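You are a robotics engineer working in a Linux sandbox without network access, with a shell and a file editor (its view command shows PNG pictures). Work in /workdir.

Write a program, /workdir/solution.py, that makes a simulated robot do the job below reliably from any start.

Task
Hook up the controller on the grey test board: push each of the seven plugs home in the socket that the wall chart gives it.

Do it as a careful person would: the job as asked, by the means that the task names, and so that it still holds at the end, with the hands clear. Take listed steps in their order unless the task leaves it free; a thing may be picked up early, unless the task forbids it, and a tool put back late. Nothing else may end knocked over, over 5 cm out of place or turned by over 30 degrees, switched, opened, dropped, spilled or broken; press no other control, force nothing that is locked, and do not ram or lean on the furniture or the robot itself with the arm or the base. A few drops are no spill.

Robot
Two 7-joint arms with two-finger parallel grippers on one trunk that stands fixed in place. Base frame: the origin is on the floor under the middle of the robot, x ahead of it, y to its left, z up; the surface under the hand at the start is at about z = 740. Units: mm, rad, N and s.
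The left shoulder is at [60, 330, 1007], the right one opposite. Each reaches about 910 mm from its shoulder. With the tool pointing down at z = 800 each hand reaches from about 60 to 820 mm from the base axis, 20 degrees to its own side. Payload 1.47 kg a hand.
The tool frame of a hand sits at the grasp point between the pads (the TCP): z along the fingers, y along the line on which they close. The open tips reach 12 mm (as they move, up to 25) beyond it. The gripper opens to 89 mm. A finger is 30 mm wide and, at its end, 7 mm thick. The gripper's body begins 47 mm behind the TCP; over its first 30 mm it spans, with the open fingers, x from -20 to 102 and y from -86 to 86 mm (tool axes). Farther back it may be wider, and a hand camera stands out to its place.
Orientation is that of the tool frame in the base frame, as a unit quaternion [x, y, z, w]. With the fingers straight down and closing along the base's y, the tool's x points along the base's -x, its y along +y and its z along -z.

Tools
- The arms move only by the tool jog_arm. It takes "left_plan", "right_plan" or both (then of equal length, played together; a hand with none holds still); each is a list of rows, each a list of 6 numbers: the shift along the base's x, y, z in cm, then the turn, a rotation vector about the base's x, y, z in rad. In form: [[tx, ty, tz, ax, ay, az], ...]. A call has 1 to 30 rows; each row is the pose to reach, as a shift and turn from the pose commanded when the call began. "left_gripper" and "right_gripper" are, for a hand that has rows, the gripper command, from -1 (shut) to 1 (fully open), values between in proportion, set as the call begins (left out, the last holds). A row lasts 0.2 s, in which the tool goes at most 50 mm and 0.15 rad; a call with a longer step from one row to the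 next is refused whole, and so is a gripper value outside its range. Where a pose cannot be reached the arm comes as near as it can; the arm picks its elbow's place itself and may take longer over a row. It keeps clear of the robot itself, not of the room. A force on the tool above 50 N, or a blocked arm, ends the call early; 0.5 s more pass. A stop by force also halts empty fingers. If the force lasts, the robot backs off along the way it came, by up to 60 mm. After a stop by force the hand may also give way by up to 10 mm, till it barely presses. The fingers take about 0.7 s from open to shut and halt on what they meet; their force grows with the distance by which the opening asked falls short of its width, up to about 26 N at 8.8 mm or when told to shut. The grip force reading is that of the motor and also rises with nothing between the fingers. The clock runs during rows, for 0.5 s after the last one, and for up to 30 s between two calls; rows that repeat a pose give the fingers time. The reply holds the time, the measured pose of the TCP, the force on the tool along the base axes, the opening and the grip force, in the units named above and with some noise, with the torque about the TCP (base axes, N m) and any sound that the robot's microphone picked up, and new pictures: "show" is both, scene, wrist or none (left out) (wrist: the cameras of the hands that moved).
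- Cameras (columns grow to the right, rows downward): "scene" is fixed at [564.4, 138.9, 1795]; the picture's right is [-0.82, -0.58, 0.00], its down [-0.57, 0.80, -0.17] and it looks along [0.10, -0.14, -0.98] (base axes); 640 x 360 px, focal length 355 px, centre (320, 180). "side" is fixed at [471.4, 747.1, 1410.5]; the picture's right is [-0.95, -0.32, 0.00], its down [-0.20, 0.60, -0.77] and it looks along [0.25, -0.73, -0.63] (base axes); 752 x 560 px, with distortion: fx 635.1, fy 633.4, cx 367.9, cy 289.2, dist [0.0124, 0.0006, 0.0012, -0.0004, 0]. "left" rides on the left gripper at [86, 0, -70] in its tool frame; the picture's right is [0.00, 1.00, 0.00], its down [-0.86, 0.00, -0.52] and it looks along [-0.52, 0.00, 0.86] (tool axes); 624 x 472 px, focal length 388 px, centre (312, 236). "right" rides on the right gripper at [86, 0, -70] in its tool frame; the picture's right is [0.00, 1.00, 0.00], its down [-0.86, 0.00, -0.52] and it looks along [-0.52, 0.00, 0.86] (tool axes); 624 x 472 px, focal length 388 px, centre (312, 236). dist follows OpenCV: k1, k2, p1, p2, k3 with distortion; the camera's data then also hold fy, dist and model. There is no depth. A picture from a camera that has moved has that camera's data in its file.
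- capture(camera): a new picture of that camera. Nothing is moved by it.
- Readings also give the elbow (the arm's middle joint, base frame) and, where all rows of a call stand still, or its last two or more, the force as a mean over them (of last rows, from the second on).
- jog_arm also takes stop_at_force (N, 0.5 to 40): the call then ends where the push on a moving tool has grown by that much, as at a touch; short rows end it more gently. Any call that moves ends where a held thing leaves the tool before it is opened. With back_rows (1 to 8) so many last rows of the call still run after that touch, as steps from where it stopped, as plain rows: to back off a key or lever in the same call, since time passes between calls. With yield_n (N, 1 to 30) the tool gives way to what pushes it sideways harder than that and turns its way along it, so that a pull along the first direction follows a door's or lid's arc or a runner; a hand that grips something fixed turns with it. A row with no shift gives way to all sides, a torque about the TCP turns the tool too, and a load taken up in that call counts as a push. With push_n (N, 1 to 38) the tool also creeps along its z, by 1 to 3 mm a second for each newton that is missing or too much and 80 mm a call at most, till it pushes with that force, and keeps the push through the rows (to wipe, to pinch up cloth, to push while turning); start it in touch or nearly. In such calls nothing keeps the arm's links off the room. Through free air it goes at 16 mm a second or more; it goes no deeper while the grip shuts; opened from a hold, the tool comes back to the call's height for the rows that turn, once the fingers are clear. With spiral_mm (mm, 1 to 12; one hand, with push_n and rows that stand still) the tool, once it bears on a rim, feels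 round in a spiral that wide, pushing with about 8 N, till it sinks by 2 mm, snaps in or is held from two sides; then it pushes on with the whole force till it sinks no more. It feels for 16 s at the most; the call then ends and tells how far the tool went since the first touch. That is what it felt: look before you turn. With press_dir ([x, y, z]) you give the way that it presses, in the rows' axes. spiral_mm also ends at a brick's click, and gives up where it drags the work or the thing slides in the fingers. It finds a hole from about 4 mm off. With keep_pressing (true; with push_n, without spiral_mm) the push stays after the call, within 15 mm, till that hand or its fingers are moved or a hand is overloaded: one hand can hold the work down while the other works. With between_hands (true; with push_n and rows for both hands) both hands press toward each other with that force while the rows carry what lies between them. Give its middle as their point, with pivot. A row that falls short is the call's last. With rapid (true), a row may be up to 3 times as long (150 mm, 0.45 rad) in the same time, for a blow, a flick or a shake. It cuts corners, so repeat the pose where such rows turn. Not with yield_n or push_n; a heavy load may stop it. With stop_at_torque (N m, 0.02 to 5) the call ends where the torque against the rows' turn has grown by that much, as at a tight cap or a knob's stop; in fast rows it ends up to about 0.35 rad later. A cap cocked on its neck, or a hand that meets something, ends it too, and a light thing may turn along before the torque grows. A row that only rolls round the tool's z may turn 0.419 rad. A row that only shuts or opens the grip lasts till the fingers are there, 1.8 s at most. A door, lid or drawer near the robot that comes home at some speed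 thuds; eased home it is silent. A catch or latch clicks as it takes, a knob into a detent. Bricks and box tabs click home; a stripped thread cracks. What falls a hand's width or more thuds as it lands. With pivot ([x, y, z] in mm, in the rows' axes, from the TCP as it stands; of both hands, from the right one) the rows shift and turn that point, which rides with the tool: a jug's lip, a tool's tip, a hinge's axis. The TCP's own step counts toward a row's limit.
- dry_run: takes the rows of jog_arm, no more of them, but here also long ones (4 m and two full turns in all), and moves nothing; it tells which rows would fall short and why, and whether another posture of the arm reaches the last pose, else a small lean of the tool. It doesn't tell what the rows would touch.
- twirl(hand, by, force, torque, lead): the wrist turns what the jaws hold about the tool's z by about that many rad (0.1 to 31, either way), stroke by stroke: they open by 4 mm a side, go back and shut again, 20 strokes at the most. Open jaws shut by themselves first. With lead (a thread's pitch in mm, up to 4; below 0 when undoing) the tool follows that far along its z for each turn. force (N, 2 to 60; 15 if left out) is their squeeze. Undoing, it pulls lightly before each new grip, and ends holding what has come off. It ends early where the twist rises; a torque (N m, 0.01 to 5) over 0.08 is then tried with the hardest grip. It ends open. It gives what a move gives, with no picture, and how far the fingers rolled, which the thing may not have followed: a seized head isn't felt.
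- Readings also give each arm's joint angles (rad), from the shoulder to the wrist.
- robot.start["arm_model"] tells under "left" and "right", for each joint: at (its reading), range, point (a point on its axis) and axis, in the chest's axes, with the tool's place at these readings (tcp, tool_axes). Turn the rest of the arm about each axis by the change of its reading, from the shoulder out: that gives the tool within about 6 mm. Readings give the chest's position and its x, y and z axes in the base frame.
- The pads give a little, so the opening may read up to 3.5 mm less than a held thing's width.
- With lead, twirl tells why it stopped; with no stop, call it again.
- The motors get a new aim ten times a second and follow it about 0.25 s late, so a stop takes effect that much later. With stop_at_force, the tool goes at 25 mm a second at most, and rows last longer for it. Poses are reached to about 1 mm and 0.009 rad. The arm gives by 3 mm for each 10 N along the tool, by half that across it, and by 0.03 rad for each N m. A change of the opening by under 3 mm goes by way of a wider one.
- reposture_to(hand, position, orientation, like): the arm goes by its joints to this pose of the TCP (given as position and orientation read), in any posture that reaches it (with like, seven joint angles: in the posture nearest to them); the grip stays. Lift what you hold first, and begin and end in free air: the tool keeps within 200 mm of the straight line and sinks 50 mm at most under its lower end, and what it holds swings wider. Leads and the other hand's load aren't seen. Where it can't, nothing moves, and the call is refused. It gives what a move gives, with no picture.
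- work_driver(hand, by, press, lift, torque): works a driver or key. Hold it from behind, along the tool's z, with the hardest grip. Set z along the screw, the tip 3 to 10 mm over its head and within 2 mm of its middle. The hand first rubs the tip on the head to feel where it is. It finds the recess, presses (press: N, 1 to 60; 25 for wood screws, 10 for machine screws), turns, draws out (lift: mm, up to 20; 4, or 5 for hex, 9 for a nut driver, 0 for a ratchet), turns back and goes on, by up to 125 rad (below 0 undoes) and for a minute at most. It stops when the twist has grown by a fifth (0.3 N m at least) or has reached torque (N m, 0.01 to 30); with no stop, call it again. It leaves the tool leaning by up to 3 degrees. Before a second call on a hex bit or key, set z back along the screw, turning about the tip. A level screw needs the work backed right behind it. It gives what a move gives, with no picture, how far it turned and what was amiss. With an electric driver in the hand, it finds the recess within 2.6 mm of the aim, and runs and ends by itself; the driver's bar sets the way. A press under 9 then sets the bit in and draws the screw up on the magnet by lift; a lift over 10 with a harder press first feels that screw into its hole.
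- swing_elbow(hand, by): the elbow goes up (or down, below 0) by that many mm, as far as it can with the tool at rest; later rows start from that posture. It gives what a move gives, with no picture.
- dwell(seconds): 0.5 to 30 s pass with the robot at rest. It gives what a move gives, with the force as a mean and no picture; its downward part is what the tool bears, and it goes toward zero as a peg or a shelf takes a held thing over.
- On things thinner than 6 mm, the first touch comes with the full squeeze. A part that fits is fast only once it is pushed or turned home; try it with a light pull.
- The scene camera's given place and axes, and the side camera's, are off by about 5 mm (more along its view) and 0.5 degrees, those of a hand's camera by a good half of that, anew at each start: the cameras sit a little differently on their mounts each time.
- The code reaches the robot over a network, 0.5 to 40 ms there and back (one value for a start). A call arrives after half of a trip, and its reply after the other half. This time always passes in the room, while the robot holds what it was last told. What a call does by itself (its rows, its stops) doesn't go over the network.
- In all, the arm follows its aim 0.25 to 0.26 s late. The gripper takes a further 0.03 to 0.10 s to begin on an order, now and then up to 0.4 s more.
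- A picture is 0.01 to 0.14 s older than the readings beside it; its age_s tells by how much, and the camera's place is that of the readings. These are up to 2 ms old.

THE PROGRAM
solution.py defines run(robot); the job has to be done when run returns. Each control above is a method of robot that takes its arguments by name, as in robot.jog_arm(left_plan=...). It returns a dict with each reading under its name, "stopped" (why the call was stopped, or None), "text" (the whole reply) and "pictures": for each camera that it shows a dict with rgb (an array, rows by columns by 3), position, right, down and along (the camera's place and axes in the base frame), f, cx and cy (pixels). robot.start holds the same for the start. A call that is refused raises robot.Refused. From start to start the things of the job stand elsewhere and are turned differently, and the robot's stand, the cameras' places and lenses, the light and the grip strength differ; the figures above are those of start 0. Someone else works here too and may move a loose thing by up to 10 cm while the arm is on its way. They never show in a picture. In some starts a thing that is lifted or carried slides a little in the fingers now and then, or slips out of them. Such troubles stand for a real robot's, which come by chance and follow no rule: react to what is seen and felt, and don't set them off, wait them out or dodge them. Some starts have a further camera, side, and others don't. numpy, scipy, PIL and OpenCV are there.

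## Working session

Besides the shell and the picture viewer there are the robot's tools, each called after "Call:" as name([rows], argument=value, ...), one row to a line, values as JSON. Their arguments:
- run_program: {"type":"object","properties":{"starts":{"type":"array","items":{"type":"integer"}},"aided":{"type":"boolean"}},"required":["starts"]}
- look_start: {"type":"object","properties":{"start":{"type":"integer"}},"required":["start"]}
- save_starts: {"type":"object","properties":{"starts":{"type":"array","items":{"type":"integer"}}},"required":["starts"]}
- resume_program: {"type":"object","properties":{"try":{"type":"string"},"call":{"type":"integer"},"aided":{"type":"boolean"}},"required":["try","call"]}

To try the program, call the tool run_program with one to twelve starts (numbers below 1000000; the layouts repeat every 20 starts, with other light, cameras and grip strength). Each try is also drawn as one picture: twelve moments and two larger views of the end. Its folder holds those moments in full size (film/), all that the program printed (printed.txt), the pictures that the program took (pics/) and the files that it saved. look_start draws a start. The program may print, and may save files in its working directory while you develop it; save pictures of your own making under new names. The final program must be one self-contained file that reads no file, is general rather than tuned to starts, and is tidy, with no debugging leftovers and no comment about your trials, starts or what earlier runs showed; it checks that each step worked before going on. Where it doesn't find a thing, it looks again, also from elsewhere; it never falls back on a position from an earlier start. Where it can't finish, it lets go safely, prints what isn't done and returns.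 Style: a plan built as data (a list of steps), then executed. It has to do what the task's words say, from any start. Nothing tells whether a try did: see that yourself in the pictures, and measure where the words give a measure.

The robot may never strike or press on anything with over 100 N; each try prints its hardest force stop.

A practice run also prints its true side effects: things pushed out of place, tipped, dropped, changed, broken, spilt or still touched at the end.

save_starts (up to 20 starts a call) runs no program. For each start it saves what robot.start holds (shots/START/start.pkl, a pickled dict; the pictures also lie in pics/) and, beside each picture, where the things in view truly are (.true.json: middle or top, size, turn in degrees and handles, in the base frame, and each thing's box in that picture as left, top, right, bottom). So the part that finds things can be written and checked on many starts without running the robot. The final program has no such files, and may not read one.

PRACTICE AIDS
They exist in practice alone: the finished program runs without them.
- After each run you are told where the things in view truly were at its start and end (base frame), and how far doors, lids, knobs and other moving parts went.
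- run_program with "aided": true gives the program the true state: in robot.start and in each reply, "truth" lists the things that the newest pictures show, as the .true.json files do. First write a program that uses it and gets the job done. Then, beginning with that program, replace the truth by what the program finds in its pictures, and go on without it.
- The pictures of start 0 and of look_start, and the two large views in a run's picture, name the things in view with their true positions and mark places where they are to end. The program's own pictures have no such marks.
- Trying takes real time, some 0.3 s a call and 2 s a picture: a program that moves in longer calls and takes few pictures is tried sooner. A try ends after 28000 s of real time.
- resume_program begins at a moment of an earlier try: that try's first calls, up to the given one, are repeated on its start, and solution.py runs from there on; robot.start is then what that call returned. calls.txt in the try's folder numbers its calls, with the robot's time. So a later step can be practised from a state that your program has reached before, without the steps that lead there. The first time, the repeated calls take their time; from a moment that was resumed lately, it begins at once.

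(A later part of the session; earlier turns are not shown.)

View /tmp/m.png

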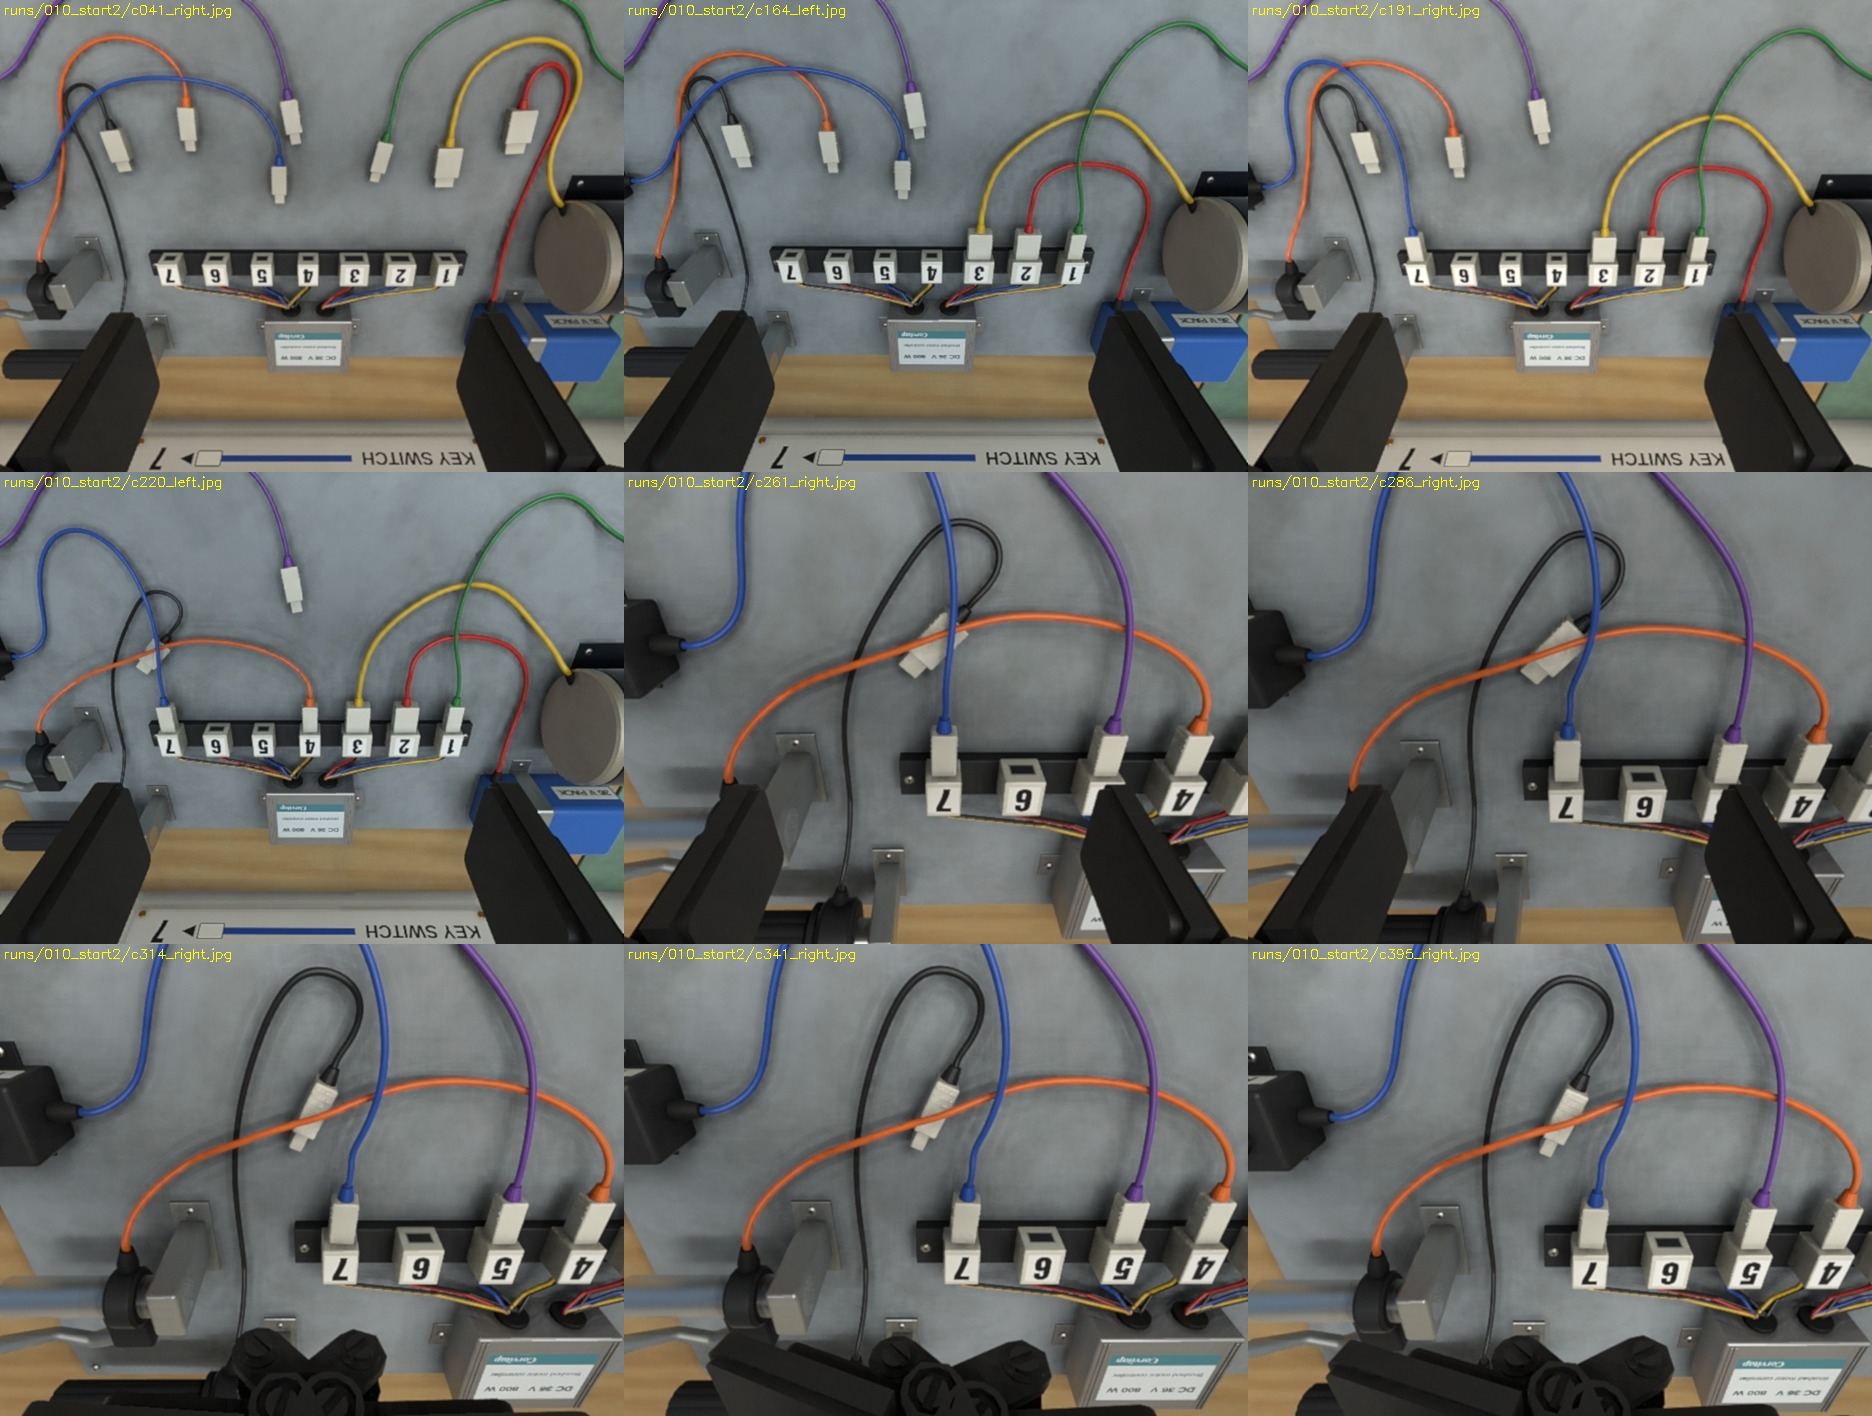

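```bash
cd /workdir && wc -l src/*.py && cat src/a_head.py src/b_view.py
```

```text
   83 src/a_head.py
  195 src/b_view.py
  198 src/c_plug.py
  119 src/d_hand.py
  112 src/e_plan.py
  382 src/f_job.py
 1089 total
"""Hook up the controller on the test board: seven plugs into the sockets that the wall chart names.

The hand cameras are calibrated on the row of sockets, the chart is read from the wall, and a plan
(a list of steps) is built from what lies on the board.  Every step looks before it moves and checks
its result; when one fails, the board is looked at again and the rest of the plan is built anew.
Units are mm, rad, N and s.  The rail frame has its origin in the mouth of the middle socket, x into
the sockets, y along the row towards socket 1, z up.  A plug's frame has its origin in the middle of
the plug and x towards its nose.
"""
from collections import Counter, namedtuple
from itertools import combinations, product

import cv2
import numpy as np
from scipy.ndimage import map_coordinates
from scipy.optimize import least_squares
from scipy.spatial.transform import Rotation as Rot

# ---------------------------------------------------------------- the parts

Lead = namedtuple("Lead", "hue width height thickness length anchor heading spring")
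LEADS = {  # hue (degrees); plug body; cable; where and which way (degrees) it enters its device; its spring
    "green": Lead(128, 14, 12, 4.4, 270, (-165, 266), 45, 1),
    "red": Lead(4, 22, 14, 5.5, 274, (56, 200), 0, 16),
    "yellow": Lead(51, 22, 14, 5.5, 264, (-65, 227), 35, 3),
    "orange": Lead(28, 14, 12, 4.4, 298, (-13, -248), -15, 1),
    "purple": Lead(-82, 14, 12, 4.4, 324, (-158, -277), -65, 1),
    "black": Lead(None, 17, 12, 4.4, 296, (86, -204), -10, 3),
    "blue": Lead(-142, 14, 12, 4.4, 305, (-75, -268), -55, 1),
}
PLUG_BOOT, PLUG_REAR, PLUG_SHOULDER, PLUG_TIP = -28.0, -19.0, 9.0, 19.0
SOCKET_SIZES = [(14, 12), (22, 14), (22, 14), (14, 12), (14, 12), (17, 12), (14, 12)]
SOCKET_PITCH = 46.0
MOUTH_HEIGHT = 20.0  # over the board
BENCH_HEIGHT = 740.0  # nominal; the board's height is felt
FREE_AREA = ((-228, -12), (-262, 228))  # of the board, in the rail frame
WALL = 275.0  # behind the sockets
MOTOR_AXIS, MOTOR_RADIUS, MOTOR_FACE = (-30.0, 34.0), 50.0, 232.0

# ---------------------------------------------------------------- geometry


def turn(yaw):
    return Rot.from_rotvec([0.0, 0.0, yaw])


def wrap(angle):
    return (angle + np.pi) % (2 * np.pi) - np.pi


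class Frame:
    """A position and an orientation in the base frame."""

    def __init__(self, pos, rot):
        self.pos = np.array(pos, float)
        self.rot = rot if isinstance(rot, Rot) else turn(rot)
        self.axes = self.rot.as_matrix()
        self.yaw = float(np.arctan2(self.axes[1, 0], self.axes[0, 0]))

    def world(self, points):
        return np.asarray(points, float) @ self.axes.T + self.pos

    def local(self, points):
        return (np.asarray(points, float) - self.pos) @ self.axes

    def times(self, other):
        return Frame(self.world(other.pos), self.rot * other.rot)

    def inverse(self):
        return Frame(self.local([0, 0, 0]), self.rot.inv())

    def shifted(self, offset):
        return Frame(self.pos + offset, self.rot)


def grid(*axes):
    return np.stack(np.meshgrid(*axes, indexing="ij"), -1).reshape(-1, len(axes))


def socket_y(number):
    return (4 - number) * SOCKET_PITCH


# ---------------------------------------------------------------- pictures


class View:
    """A picture with its camera; `mount` corrects the camera's given place and axes."""

    def __init__(self, picture, mount=None):
        self.rgb = np.asarray(picture["rgb"], np.float32)
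        self.relief = cv2.GaussianBlur(self.rgb.mean(axis=2), (0, 0), 0.7)
        axes = np.array([picture["right"], picture["down"], picture["along"]], float).T
        self.given = Frame(picture["position"], Rot.from_matrix(axes))
        self.focal = np.array([picture["f"], picture.get("fy", picture["f"])], float)
        self.centre = np.array([picture["cx"], picture["cy"]], float) - 0.5
        self.dist = np.array(picture.get("dist", np.zeros(5)), float)
        self.clear = np.ones(self.relief.shape, np.uint8)
        self.camera = self.given
        if mount is not None:
            self.remount(mount)

    def remount(self, mount):
        self.camera = self.given.times(Frame(mount[:3], Rot.from_rotvec(mount[3:6])))

    def project(self, points):
        local = self.camera.local(points)
        depth = np.maximum(local[..., 2], 1.0)
        x, y = local[..., 0] / depth, local[..., 1] / depth
        if self.dist.any():
            k1, k2, p1, p2, k3 = self.dist
            r2 = np.minimum(x * x + y * y, 4.0)
            gain = 1 + r2 * (k1 + r2 * (k2 + r2 * k3))
            x, y = (x * gain + 2 * p1 * x * y + p2 * (r2 + 2 * x * x),
                    y * gain + 2 * p2 * x * y + p1 * (r2 + 2 * y * y))
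        return np.stack([x, y], -1) * self.focal + self.centre

    def hide_fingers(self, tool, gap):
        tip = finger_tip(gap) + 3
        for side in (-1, 1):
            inner = gap / 2 - 3
            blade = grid([-17, 17], side * np.array([inner, inner + 15]), [tip])
            root = grid([-17, 20], side * np.array([inner, inner + 34]), [tip - 45])
            link = grid([-17, 20], side * np.array([inner, 90]), [-60])
            for part in (np.vstack([blade, root]), np.vstack([root, link])):
                hull = cv2.convexHull(np.int32(self.project(tool.world(part))))
                cv2.fillConvexPoly(self.clear, hull, 0)

    def resample(self, image, points):
        """The image at a 2D array of points, and where it shows them."""
        u, v = np.moveaxis(self.project(points).astype(np.float32), -1, 0)
        return (cv2.remap(image, u, v, cv2.INTER_LINEAR, borderMode=cv2.BORDER_REPLICATE),
                cv2.remap(self.clear, u, v, cv2.INTER_NEAREST) > 0)


def finger_tip(gap):
    """How far the finger tips reach beyond the TCP."""
    return float(np.interp(gap, [0, 20, 38, 60, 89], [25.2, 25.2, 24.5, 21.0, 12.0]))


def lookup(image, uv, order=1):
    return map_coordinates(image, [uv[..., 1], uv[..., 0]], order=order, mode="constant")


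def edge(start, end, bright_side, count, trim=1.5):
    """Rows of (point, direction, way to the bright side) along a straight edge."""
    start, end = np.array(start, float), np.array(end, float)
    along = (end - start) / np.linalg.norm(end - start)
    points = np.linspace(start + trim * along, end - trim * along, count)
    return np.hstack([points, np.tile(along, (count, 1)), np.tile(bright_side, (count, 1))])


Match = namedtuple("Match", "points pixels normals visible")


def match_edges(view, edges, frame, reach):
    """Looks across each model edge, up to `reach` pixels, for the step from dark to bright."""
    points = frame.world(edges[:, :3])
    uv = view.project(points)
    along = view.project(points + 0.5 * edges[:, 3:6] @ frame.axes.T) - uv
    along /= np.linalg.norm(along, axis=1, keepdims=True) + 1e-9
    normals = np.stack([-along[:, 1], along[:, 0]], 1)
    inward = view.project(points + 0.5 * edges[:, 6:9] @ frame.axes.T) - uv
    normals *= np.where((inward * normals).sum(1) < 0, -1, 1)[:, None]
    steps = np.arange(-reach - 1, reach + 1.01, 0.5)
    line = uv[:, None] + steps[None, :, None] * normals[:, None]
    profile = np.mean([lookup(view.relief, line + k * along[:, None]) for k in (-1, 0, 1)], axis=0)
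    slope, steps = profile[:, 2:] - profile[:, :-2], steps[1:-1]
    best = (slope * np.exp(-0.5 * (steps / reach) ** 2))[:, 1:-1].argmax(1) + 1
    row = np.arange(len(best))
    before, peak, after = (slope[row, best + k] for k in (-1, 0, 1))
    offset = steps[best] + 0.25 * (before - after) / np.minimum(before - 2 * peak + after, -1e-6)
    visible = (lookup(view.clear, line[:, 0], 0) > 0) & (lookup(view.clear, line[:, -1], 0) > 0)
    good = visible & (peak >= before) & (peak >= after) & (peak > 0.04 * profile[row, best + 1] + 1.5)
    return Match(edges[good, :3], (uv + offset[:, None] * normals)[good], normals[good], int(visible.sum()))


def misfit(view, match, frame):
    return ((view.project(frame.world(match.points)) - match.pixels) * match.normals).sum(1)


def share_fitting(view, match, frame, pixels=1.0):
    return float((np.abs(misfit(view, match, frame)) < pixels).sum() / max(match.visible, 12))


def fit_edges(views, edges_of, frame_of, guess, sigma, reaches):
    """Fits the parameters of `frame_of` to the views.  Returns them and the share of edges that fit."""
    guess, sigma = np.array(guess, float), np.array(sigma, float)
    scaled = np.zeros(len(guess))
    for reach in reaches:
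        frame = frame_of(guess + sigma * scaled)
        matches = [match_edges(view, edges_of(view, frame), frame, reach) for view in views]

        def residuals(values):
            trial = frame_of(guess + sigma * values)
            errors = np.concatenate([misfit(v, m, trial) for v, m in zip(views, matches)])
            soft = reach / 4
            return np.concatenate([np.sign(errors) * soft * np.sqrt(np.log1p((errors / soft) ** 2)), values])

        scaled = least_squares(residuals, scaled, max_nfev=8).x
    values = guess + sigma * scaled
    frame = frame_of(values)
    return values, min(share_fitting(v, m, frame, reaches[-1] / 2) for v, m in zip(views, matches))


# ---------------------------------------------------------------- the row of sockets


def socket_edges(number):
    width, height = SOCKET_SIZES[number - 1]
    y, low, high, depth = socket_y(number), -10.0, 11.2, 25.7
    side, mouth_y, mouth_z = width / 2 + 2.87, width / 2 - 1.76, height / 2 - 1.83
    parts = [edge((0, y - side, low), (0, y + side, low), (0, 0, 1), 7),
             edge((depth, y - side, high), (depth, y + side, high), (-1, 0, 0), 7)]
    for s in (-1, 1):
        parts += [edge((0, y - mouth_y, s * mouth_z), (0, y + mouth_y, s * mouth_z), (0, 0, s), 5),
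                  edge((0, y + s * mouth_y, -mouth_z), (0, y + s * mouth_y, mouth_z), (0, s, 0), 3),
                  edge((0, y + s * side, low), (0, y + s * side, high), (0, -s, 0), 7),
                  edge((0, y + s * side, high), (depth, y + s * side, high), (0, -s, 0), 7)]
    return np.vstack(parts)


RAIL_EDGES = np.vstack([socket_edges(number) for number in range(1, 8)])


def guess_rails(view, count=3, step=2.0):
    """Places where seven bright socket tops alternate with dark gaps, the likeliest first."""
    xs, ys = np.arange(400, 900, step), np.arange(-480, 480, step)
    level = BENCH_HEIGHT + 4 + MOUTH_HEIGHT
    image, seen = view.resample(np.log(view.relief + 12), grid(xs, ys, [level + 11]).reshape(len(xs), -1, 3))
    image = cv2.GaussianBlur(image, (0, 0), 1.0)

    def moved(yaw, y):
        dx, dy, _ = turn(yaw).apply([8, y, 0]) / step
        return cv2.warpAffine(image, np.float32([[1, 0, dy], [0, 1, dx]]), image.shape[::-1],
                              flags=cv2.INTER_LINEAR | cv2.WARP_INVERSE_MAP, borderMode=cv2.BORDER_REPLICATE)

    yaws, scores = np.radians(np.arange(-30, 30.1, 1.5)), []
    for yaw in yaws:
        gaps = [moved(yaw, socket_y(n + 0.5)) for n in range(8)]
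        contrast = np.array([(moved(yaw, socket_y(n) - 7) + moved(yaw, socket_y(n) + 7)) / 2
                             - np.maximum(gaps[n - 1], gaps[n]) for n in range(1, 8)])
        scores.append(np.clip(contrast, -0.3, 0.8).mean(0) + 0.2 * contrast.mean(0))
    best, which = np.where(seen, np.max(scores, axis=0), -9), np.argmax(scores, axis=0)
    guesses = []
    for _ in range(count):
        i, j = np.unravel_index(best.argmax(), best.shape)
        guesses.append(Frame([xs[i], ys[j], level], yaws[which[i, j]]))
        best[max(i - 4, 0):i + 5, max(j - 10, 0):j + 11] = -9
    return guesses


def find_rail(view):
    """The rail in a hand's picture of the whole row, or None."""
    fits = []
    for guess in guess_rails(view):
        for back in (-6, 0, 6):
            fits.append(fit_edges([view], lambda *_: RAIL_EDGES, lambda p: Frame(p[:3], p[3]),
                                  [*guess.world([back, 0, 0]), guess.yaw], [8, 8, 3, 0.05], (7, 5, 3, 2)))
    values, share = max(fits, key=lambda fit: fit[1])
    rail = Frame(values[:3], values[3])
    shares = [share_fitting(view, match_edges(view, socket_edges(n), rail, 2), rail) for n in range(1, 8)]
    return rail if share > 0.5 and min(shares) > 0.25 else None


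def calibrate(views, rail, mouth_height=None):
    """The rail and the camera's mounting error that explain all views, and the share that fits."""
    def frame_of(values):
        for view in views:
            view.remount(values[4:])
        return Frame(values[:3], values[3])

    height, doubt = (rail.pos[2], 4) if mouth_height is None else (mouth_height, 0.02)
    values, share = fit_edges(views, lambda *_: RAIL_EDGES, frame_of, [*rail.pos[:2], height, rail.yaw] + [0] * 6,
                              [5, 5, doubt, 0.03] + [3] * 3 + [0.005] * 3, (12, 9, 6, 4, 3, 2.5))
    return Frame(values[:3], values[3]), values[4:], share
```

```bash
cd /workdir && cat src/c_plug.py src/d_hand.py
```

```text
# ---------------------------------------------------------------- plugs and leads on the board

BOOT_POINTS = grid([-22, -24, -26, -28, -31], [-1.5, 0, 1.5], [1])  # in the plug's frame


def colour_parts(log_rgb):
    """Brightness, hue (degrees), saturation and warmth of log colours taken against a grey."""
    red, green, blue = np.moveaxis(log_rgb, -1, 0)
    x, y = red - (green + blue) / 2, 0.866 * (green - blue)
    return (red + green + blue) / 3, np.degrees(np.arctan2(y, x)), np.hypot(x, y), red - blue


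def colour_masks(log_rgb):
    """For each lead, how much each pixel looks like it, from 0 to 1."""
    brightness, hue, saturation, _ = colour_parts(log_rgb)
    masks = {}
    for name, lead in LEADS.items():
        if lead.hue is None:
            masks[name] = np.clip((-0.35 - brightness) / 0.35, 0, 1) * (saturation < 0.25)
        else:
            near = 11 if 0 <= lead.hue < 60 else 25
            masks[name] = np.clip((saturation - 0.15) / 0.15, 0, 1) * (np.abs((hue - lead.hue + 180) % 360 - 180) < near)
    return masks


def plug_boxes(name):
    lead = LEADS[name]
    w, h, r = lead.width / 2 - 0.2, lead.height / 2 - 0.2, lead.thickness / 2 + 2
    return [np.array([(PLUG_REAR + 0.2, -w, -h), (PLUG_SHOULDER - 0.2, w, h)]),
            np.array([(PLUG_SHOULDER - 0.2, 2.45 - w, 2.45 - h), (PLUG_TIP - 0.2, w - 2.45, h - 2.45)]),
            np.array([(PLUG_REAR - 14, -r, -r), (PLUG_REAR + 0.2, r, r)])]


def plug_outline(name, view, plug):
    """The edges of body and nose that stand against the background in this view."""
    boxes, eye, parts = plug_boxes(name), plug.local(view.camera.pos), []
    for box, others in ((boxes[0], boxes[1:]), (boxes[1], boxes[::2])):
        for axis, ends in product(range(3), product((0, 1), repeat=2)):
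            across = [a for a in range(3) if a != axis]
            facing = [(eye[a] > box[1, a]) if e else (eye[a] < box[0, a]) for a, e in zip(across, ends)]
            if facing[0] == facing[1]:
                continue
            start, end, inward = box[0].copy(), box[1].copy(), np.zeros(3)
            for a, e in zip(across, ends):
                start[a] = end[a] = box[e, a]
                inward[a] = 1 - 2 * e
            rows = edge(start, end, inward, max(2, int((end - start)[axis] / 1.5)), 1.0)
            rays = rows[:, :3] - 0.7 * inward - eye
            rays[np.abs(rays) < 1e-6] = 1e-6
            for other in others:
                cuts = np.sort([(corner - eye) / rays for corner in other], axis=0)
                rows, rays = (a[cuts[0].max(1) > cuts[1].min(1)] for a in (rows, rays))
            parts.append(rows)
    return np.vstack(parts)


class TopView:
    """A hand's picture redrawn as a map of the board, with what is plug and what is lead."""

    def __init__(self, view, rail, xs, ys):
        self.camera, self.rail = view.camera, rail
        self.corner, self.step, self.level = np.array([xs[0], ys[0]]), xs[1] - xs[0], 8 - MOUTH_HEIGHT
        self.cells = grid(xs, ys, [self.level]).reshape(len(xs), len(ys), 3)
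        rgb, seen = view.resample(cv2.GaussianBlur(view.rgb, (0, 0), 0.7), rail.world(self.cells))
        self.clear = seen.astype(np.uint8)
        (x0, x1), (y0, y1) = FREE_AREA
        free = seen & np.outer((xs > x0) & (xs < x1), (ys > y0) & (ys < y1))
        colours = self.against_board(np.log(rgb + 10), free if free.sum() > 500 else np.ones_like(free))
        brightness, _, saturation, warmth = colour_parts(colours)
        self.likeness = {name: (mask * seen).astype(np.float32) for name, mask in colour_masks(colours).items()}
        self.masks = {name: (likeness > 0.9).astype(np.float32) for name, likeness in self.likeness.items()}
        self.leads = sum(self.masks.values()) > 0
        pale = np.clip((0.3 - saturation) / 0.1, 0, 1) * np.clip((brightness + 0.9) / 0.3, 0, 1)
        white = (np.clip(brightness, -0.05, 0.5) + 3.0 * np.clip(warmth, -0.03, 0.12)) * pale
        self.white = np.clip(white / 0.45, 0, 1) * seen
        self.relief = cv2.GaussianBlur(40 + 150 * white, (0, 0), 0.7)

    def against_board(self, log_rgb, free):
        board = overall = np.median(log_rgb[free], axis=0)
        size, small = free.shape[::-1], tuple(max(2, int(n * self.step / 4)) for n in free.shape[::-1])

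        def spread(image):
            coarse = cv2.GaussianBlur(cv2.resize(image, small, interpolation=cv2.INTER_AREA), (0, 0), 3.5)
            return cv2.resize(coarse, size)

        for _ in range(2):
            brightness, _, saturation, warmth = colour_parts(log_rgb - board)
            bare = (free & (saturation < 0.07) & (warmth < 0.05) & (np.abs(brightness + 0.1) < 0.35)).astype(np.float32)
            board = (spread(log_rgb * bare[..., None]) + 0.01 * overall) / (spread(bare)[..., None] + 0.01)
        return log_rgb - board

    def project(self, points):
        eye, points = self.rail.local(self.camera.pos), self.rail.local(points)
        scale = (self.level - eye[2]) / (points[..., 2:] - eye[2])
        return ((eye[:2] + scale * (points[..., :2] - eye[:2]) - self.corner) / self.step)[..., ::-1]

    def at(self, image, points):
        return lookup(image, self.project(points), 0)

    def shows_socket(self, number):
        return self.at(self.clear, self.rail.world(grid([-40, -10], socket_y(number) + np.array([-9, 9]), [6]))).all()

    def find_plug(self, name):
        """The loose plug whose lead has this colour, as a Frame; or None."""
        lead, stride = LEADS[name], max(1, round(2 / self.step))
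        half = lead.width / 2
        lying = lead.height / 2 - MOUTH_HEIGHT
        spots = cv2.GaussianBlur(self.white, (0, 0), 3 / self.step) > 0.3
        spots &= cv2.dilate(self.masks[name], np.ones((int(56 / self.step),) * 2)) > 0
        x, y = self.cells[..., 0], self.cells[..., 1]
        spots &= (x < -12) & (x > FREE_AREA[0][0] - 25) & ((y < MOTOR_FACE - 8) | (x < MOTOR_AXIS[0] - MOTOR_RADIUS))
        spots = self.cells[::stride, ::stride][spots[::stride, ::stride]]
        if not len(spots):
            return None
        eye = self.rail.local(self.camera.pos)
        spots = self.rail.world(eye + (spots - eye) * (lying - eye[2]) / (self.level - eye[2]))
        top = lead.height / 2
        body = np.vstack([grid(np.linspace(-17, 7, 6), [2 - half, 0, half - 2], [top]),
                          grid([13, 17], [5 - half, half - 5], [top - 3])])
        ring = np.vstack([grid(np.linspace(-16, 16, 5), [-half - 6, half + 6], [0]),
                          grid([-25, 24], [-4, 0, 4], [0])])
        best = (0.0, None)
        for yaw in np.radians(np.arange(-180, 180, 7.5)):
            def mean(image, points):
                return self.at(image, spots[:, None] + turn(yaw).apply(points)).mean(1)

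            coloured = np.minimum(2 * mean(self.likeness[name], BOOT_POINTS), 1)
            score = (mean(self.white, body) - 0.7 * mean(self.white, ring)) * (0.15 + coloured)
            if score.max() > best[0]:
                best = (score.max(), [*spots[score.argmax()], yaw])
        if best[0] < 0.25:
            return None
        values, share = fit_edges([self], lambda view, frame: plug_outline(name, view, frame),
                                  lambda p: Frame(p[:3], p[3]), best[1], [3, 3, 0.01, 0.15],
                                  [r / self.step for r in (4, 2.5, 1.8)])
        plug = Frame(values[:3], wrap(values[3]))
        return plug if share > 0.3 and self.boot_colour(plug) == name else None

    def boot_colour(self, plug):
        shares = {name: self.at(image, plug.world(BOOT_POINTS)).mean() for name, image in self.likeness.items()}
        name = max(shares, key=shares.get)
        return name if shares[name] > 0.25 else None

    def find_seated(self, name, number):
        """The plug as a Frame if it sits in the socket, home or not; else None."""
        lead, xs = LEADS[name], np.arange(-42, -20, 0.25)
        lane = grid(xs, socket_y(number) + np.linspace(2 - lead.width / 2, lead.width / 2 - 2, 9), [lead.height / 2])
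        profile = lookup(self.relief, self.project(self.rail.world(lane))).reshape(len(xs), -1).mean(1)
        rear = xs[4:-4][np.argmax(profile[8:] - profile[:-8])]
        plug = self.rail.times(Frame([rear - PLUG_REAR, socket_y(number), 0], 0.0))
        body = self.at(self.white, plug.world(grid([-15, -9, -3, 3], [-4, 0, 4], [lead.height / 2]))).mean()
        return plug if self.boot_colour(plug) == name and body > 0.6 and rear > PLUG_REAR - PLUG_TIP else None

    def lead_points(self, name):
        """Where this lead lies on the free part of the board, as (x, y) in the rail frame."""
        stride = max(1, round(3 / self.step))
        points = self.cells[::stride, ::stride][self.masks[name][::stride, ::stride] > 0]
        eye = self.rail.local(self.camera.pos)
        points = (eye + (points - eye) * (3 - MOUTH_HEIGHT - eye[2]) / (self.level - eye[2]))[:, :2]
        low, high = np.transpose(FREE_AREA)
        return points[np.all((points > low) & (points < high), axis=1)]


def held_outline(name):
    """The edges of a held plug that show from behind: nose and shoulders, and the flanks at the pads."""
    (_, _, _), (shoulder, w, h) = plug_boxes(name)[0]
    (_, _, _), (tip, nose_w, nose_h) = plug_boxes(name)[1]
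    parts = [edge((tip, -nose_w, nose_h), (tip, nose_w, nose_h), (-1, 0, 0), 8, 1.0)]
    for s in (-1, 1):
        parts += [edge((shoulder + 4, s * nose_w, nose_h), (tip, s * nose_w, nose_h), (0, -s, 0), 5, 0.8),
                  edge((shoulder, s * (nose_w + 0.6), h), (shoulder, s * w, h), (-1, 0, 0), 2, 0.6)]
    return np.vstack(parts)


# ---------------------------------------------------------------- the wall chart


def read_chart(view, rail):
    """Socket number for each lead, from the order of the coloured bars on the chart; or None."""
    ys, zs = np.arange(-260.0, 260.0), np.arange(-10.0, 430.0)
    rgb, seen = view.resample(view.rgb, rail.world(grid([WALL], ys, zs)).reshape(len(ys), len(zs), 3))
    if seen.sum() < 1000:
        return None
    colours = np.log(cv2.GaussianBlur(rgb, (0, 0), 0.8) + 10)
    masks = colour_masks(colours - np.median(colours[seen], axis=0))
    bars = np.array([cv2.blur((mask * seen).astype(np.float32), (5, 70)) for mask in masks.values()])
    column = bars[:, bars.max(2).min(0).argmax()]
    if column.max(1).min() < 0.75:
        return None
    heights = np.array([np.median(zs[bar > 0.9 * bar.max()]) for bar in column])
    spacing = np.diff(np.sort(heights))
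    if spacing.min() < 10 or np.ptp(spacing) > 0.35 * spacing.mean():
        return None
    sockets = {list(masks)[index]: row + 1 for row, index in enumerate(np.argsort(-heights))}
    fitting = all(SOCKET_SIZES[n - 1] == (LEADS[name].width, LEADS[name].height) for name, n in sockets.items())
    return sockets if fitting else None


# ---------------------------------------------------------------- the hands

FINGERS_DOWN = Rot.from_quat([0, 1, 0, 0])
FULL_GAP = 88.8
PAD_GIVE = 0.7  # of the finger tips in a light touch
ARM_SPAN, WRIST_BACK, WRIST_UP = 649.0, 76.0, 247.0
POSTURE = {"left": [0.6, 0.4, -0.2, 1.45, 0.1, 1.3, -2.75], "right": [0.7, 0.5, -0.2, 1.3, 0.1, 1.3, -2.6]}


class StepFailed(Exception):
    """A step did not have the result that it should have."""


def tool_pose(pos, yaw=0.0, pitch=0.0):
    """Fingers down and camera behind them; pitch raises the fingers to the front."""
    return Frame(pos, turn(yaw) * Rot.from_rotvec([0, -pitch, 0]) * FINGERS_DOWN)


class Hand:
    """One arm: absolute moves over jog_arm, and its calibrated camera."""

    def __init__(self, robot, name):
        self.robot, self.name, self.side = robot, name, 1 if name == "left" else -1
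        self.reply = robot.start
        self.aim = self.tool
        self.shoulder = np.add(robot.start["chest position"], robot.start["arm_model"][name]["point"][0])
        self.mount, self.rail = np.zeros(6), None

    @property
    def tool(self):
        return Frame(self.reply[self.name + "_position"], Rot.from_quat(self.reply[self.name + "_orientation"]))

    @property
    def gap(self):
        return self.reply[self.name + "_finger_gap"]

    def spare_reach(self, pos):
        """How much farther the arm could stretch with the fingers down at this place."""
        dx, dy, dz = np.moveaxis(np.subtract(pos, self.shoulder), -1, 0)
        return ARM_SPAN - np.hypot(np.hypot(dx, dy) - WRIST_BACK, dz + WRIST_UP)

    def within_reach(self, pos, spare=12.0):
        """The place, moved sideways and then back as far as the arm needs."""
        pos = np.array(pos, float)
        for axis in (1, 0):
            while self.spare_reach(pos) < spare and abs(pos[axis] - self.shoulder[axis]) > 5:
                pos[axis] += 5 * np.sign(self.shoulder[axis] - pos[axis])
        return pos

    def yaw_for(self, plug):
        """The yaw at which the wrist can take this plug, and whether that is the wrong way round."""
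        bearing = np.arctan2(*(plug.pos - self.shoulder)[1::-1])
        outward = (self.side * (plug.yaw - bearing) + 0.6) % (2 * np.pi) - 0.6
        backwards = outward > np.pi - 0.6
        return bearing + self.side * max(outward - np.pi * backwards, -0.35), backwards

    def path(self, goals, step):
        poses, last = [], self.aim
        for goal in goals:
            shift, spin = goal.pos - last.pos, (goal.rot * last.rot.inv()).as_rotvec()
            count = int(max(1, np.ceil(np.linalg.norm(shift) / step), np.ceil(np.linalg.norm(spin) / 0.12)))
            poses += [Frame(last.pos + shift * k, Rot.from_rotvec(spin * k) * last.rot)
                      for k in np.arange(1, count + 1) / count]
            last = goal
        return poses

    def jog(self, poses, **options):
        """One call of jog_arm.  Returns False if it ended at the touch that was asked for."""
        start, way = self.aim, poses[-1].pos - self.aim.pos
        rows = [[float(v) for v in (*(pose.pos - start.pos) / 10, *(pose.rot * start.rot.inv()).as_rotvec())]
                for pose in poses]
        self.reply = self.robot.jog_arm(**{self.name + "_plan": rows}, **options)
        stopped = self.reply["stopped"] or ("out of reach" if "out of reach" in self.reply["text"] else None)
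        if not stopped:
            self.aim = poses[-1]
        elif "as much as was asked" in stopped:
            self.aim = start.shifted(way * ((self.tool.pos - start.pos) @ way) / (way @ way))
        else:
            self.aim = self.tool
            raise StepFailed(f"the {self.name} hand did not get there ({stopped})")
        return not stopped

    def gripper(self, gap):
        return {} if gap is None else {self.name + "_gripper": float(np.clip(2 * gap / FULL_GAP - 1, -1, 1))}

    def move(self, *goals, step=35.0, gap=None):
        """Goes through the poses in free air, and learns the arm's own error from where it ends."""
        poses = self.path(goals, step) + [goals[-1]]
        for first in range(0, len(poses), 30):
            self.jog(poses[first:first + 30], **self.gripper(gap))
        tool, aim = self.tool, self.aim
        self.aim = Frame(aim.pos + 0.4 * (tool.pos - aim.pos),
                         Rot.from_rotvec(0.6 * (tool.rot * aim.rot.inv()).as_rotvec()) * aim.rot)

    def touches(self, goal, step, force):
        """Goes slowly towards the pose; True if it met a push of so many newtons on the way."""
        poses = self.path([goal], step)
        return not all(self.jog(poses[first:first + 30], stop_at_force=force) for first in range(0, len(poses), 30))

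    def set_gap(self, gap):
        self.jog([self.aim] * 3, **self.gripper(gap))

    def travel(self, goal):
        """A long way through free air, ending in the arm's usual posture with the fingers open."""
        try:
            self.reply = self.robot.reposture_to(hand=self.name, position=[float(v) for v in goal.pos],
                                                 orientation=[float(v) for v in goal.rot.as_quat()],
                                                 like=POSTURE[self.name])
            self.aim = goal if np.linalg.norm(self.tool.pos - goal.pos) < 4 else self.tool
        except self.robot.Refused:
            pass
        self.move(goal, gap=FULL_GAP)

    def look(self):
        view = View(self.robot.capture(camera=self.name)["pictures"][self.name], self.mount)
        view.hide_fingers(self.tool, self.gap)
        return view
```

```bash
cd /workdir && cat src/e_plan.py
```

```text
# ---------------------------------------------------------------- planning

Step = namedtuple("Step", "action subject target", defaults=(None, None))
SPOTS = grid(np.arange(-175, -45, 12.5), np.arange(-200, 170, 12.5), [0.0])  # (x, y, yaw) to lay a plug down at
FINGER_ROOM = 12.0  # beside a plug
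COVER_COST = 5.0  # of a lead lying across a plug, in steps


def lead_courses(name, poses, count=36):
    """For each (x, y, yaw) of the plug: the curve of least bending that its lead takes to the device."""
    lead, poses = LEADS[name], np.atleast_2d(poses)
    yaw = poses[:, 2:]
    start = poses[:, :2] + PLUG_BOOT * np.hstack([np.cos(yaw), np.sin(yaw)])
    share = (np.arange(count) + 0.5) / count
    arc = (yaw + np.sign(lead.anchor[1]) * np.pi) * (1 - share) + np.radians(lead.heading) * share
    waves, bends = np.stack([np.sin(np.pi * share), np.sin(2 * np.pi * share)], 1), np.zeros((len(poses), 2))
    for _ in range(20):
        heading = arc + bends @ waves.T
        links = np.stack([np.cos(heading), np.sin(heading)], -1) * lead.length / count
        miss = lead.anchor - start - links.sum(1)
        slopes = waves.T @ (links[..., ::-1] * [-1, 1])
        normal = slopes @ slopes.transpose(0, 2, 1) + 100 * np.eye(2)
        bends += np.clip(np.linalg.solve(normal, slopes @ miss[..., None])[..., 0], -0.3, 0.3)
    return start[:, None] + np.cumsum(links, axis=1) - links


def plug_points(name, pose):
    half = LEADS[name].width / 2
    return Frame([*pose[:2], 0], pose[2]).world(grid(np.linspace(PLUG_REAR, PLUG_TIP, 6), [-half, half], [0]))[:, :2]


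def clearance(name, poses, points):
    """How far the points (..., n, 2) stay from the plug at the poses (..., 3); below 0 they lie on it."""
    poses = np.asarray(poses, float)[..., None, :]
    dx, dy = np.moveaxis(points - poses[..., :2], -1, 0)
    cos, sin = np.cos(poses[..., 2]), np.sin(poses[..., 2])
    along, across = dx * cos + dy * sin, np.abs(dy * cos - dx * sin)
    beyond = np.maximum(along - PLUG_TIP + FINGER_ROOM, PLUG_BOOT + FINGER_ROOM - along)
    return np.maximum(beyond, across - LEADS[name].width / 2).min(-1, initial=999.0)


def cover_cost(distance, doubt=16.0):
    return COVER_COST * np.clip((FINGER_ROOM + doubt - distance) / (8 + doubt), 0, 1) ** 2


class Planner:
    """Orders the plugs so that no seated lead comes to lie on a loose plug; where no order does
    that, a plug is first laid aside."""

    def __init__(self, sockets, can_carry):
        self.sockets, self.can_carry = sockets, can_carry
        self.mouths = {name: np.array([-PLUG_SHOULDER, socket_y(number), 0]) for name, number in sockets.items()}
        self.seated = {name: lead_courses(name, self.mouths[name])[0] for name in LEADS}
        self.courses = {name: lead_courses(name, SPOTS) for name in LEADS}
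        self.covered = {(a, b): cover_cost(clearance(b, SPOTS, self.seated[a])) for a, b in product(LEADS, repeat=2)}

    def spot_costs(self, name, loose, leads):
        """What it costs, in steps, to lay this plug at each of the spots as the board is now."""
        lead, pose = LEADS[name], loose[name]
        spans = np.linalg.norm(SPOTS[:, :2] - lead.anchor, axis=1)
        costs = 1 + 0.004 * np.linalg.norm(SPOTS[:, :2] - pose[:2], axis=1)
        costs += 0.003 * lead.spring * np.abs(spans - np.linalg.norm(pose[:2] - lead.anchor))
        for other in set(leads) - {name}:
            costs += 0.3 * cover_cost(clearance(name, SPOTS, leads[other]), 2)
        for other in set(loose) - {name}:
            costs += 2 * cover_cost(clearance(name, SPOTS, plug_points(other, loose[other])) - 6, 8)
            costs += cover_cost(clearance(other, loose[other], self.courses[name]))
        possible = (spans < lead.length - 45) & (spans > 100)
        return np.where(possible & self.can_carry(pose, SPOTS) & self.can_carry(self.mouths[name], SPOTS), costs, 99)

    def next_step(self, loose, leads, moved, failed):
        names = sorted(loose, key=lambda name: (failed[name], self.sockets[name]))
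        spots = {name: self.spot_costs(name, loose, leads) + 3 * moved[name] for name in names}
        lying = {(a, b): float(cover_cost(clearance(b, loose[b], self.seated[a]))) for a, b in product(names, repeat=2)}
        stranded = {name: not self.can_carry(loose[name], self.mouths[name]) for name in names}
        best = {frozenset(): (0.0, [])}
        for size in range(1, len(names) + 1):
            for group in map(frozenset, combinations(names, size)):
                options = []
                for name in group:
                    earlier = group - {name}
                    cost, order = best[earlier]
                    stay = sum(lying[a, name] for a in earlier) + 50 * stranded[name]
                    aside = spots[name] + sum(self.covered[a, name] for a in earlier)
                    spot = SPOTS[aside.argmin()] if aside.min() < stay else None
                    cost += min(stay, aside.min()) - size * (0.001 * names.index(name) + 0.1 * failed[name])
                    options.append((cost, order + [(name, spot)]))
                best[group] = min(options, key=lambda option: option[0])
        order = best[frozenset(names)][1]
        first = order[0][0]
        in_the_way = [(name, spot) for name, spot in order
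                      if spot is not None and (name == first or lying[first, name] > 0.3)]
        if in_the_way:
            name, spot = min(in_the_way, key=lambda item: spots[item[0]].min())
            return Step("set_aside", name, spot)
        return Step("plug_in", first, self.sockets[first])

    def plan(self, loose, leads, moved, failed):
        """All steps that remain, each chosen for the board as the steps before it will leave it."""
        loose, leads, moved, steps = dict(loose), dict(leads), Counter(moved), []
        while loose:
            steps.append(self.next_step(loose, leads, moved, failed))
            action, name, target = steps[-1]
            if action == "plug_in":
                del loose[name]
                leads[name] = self.seated[name]
            else:
                loose[name], leads[name] = target, lead_courses(name, target)[0]
                moved[name] += 1
        return steps
```

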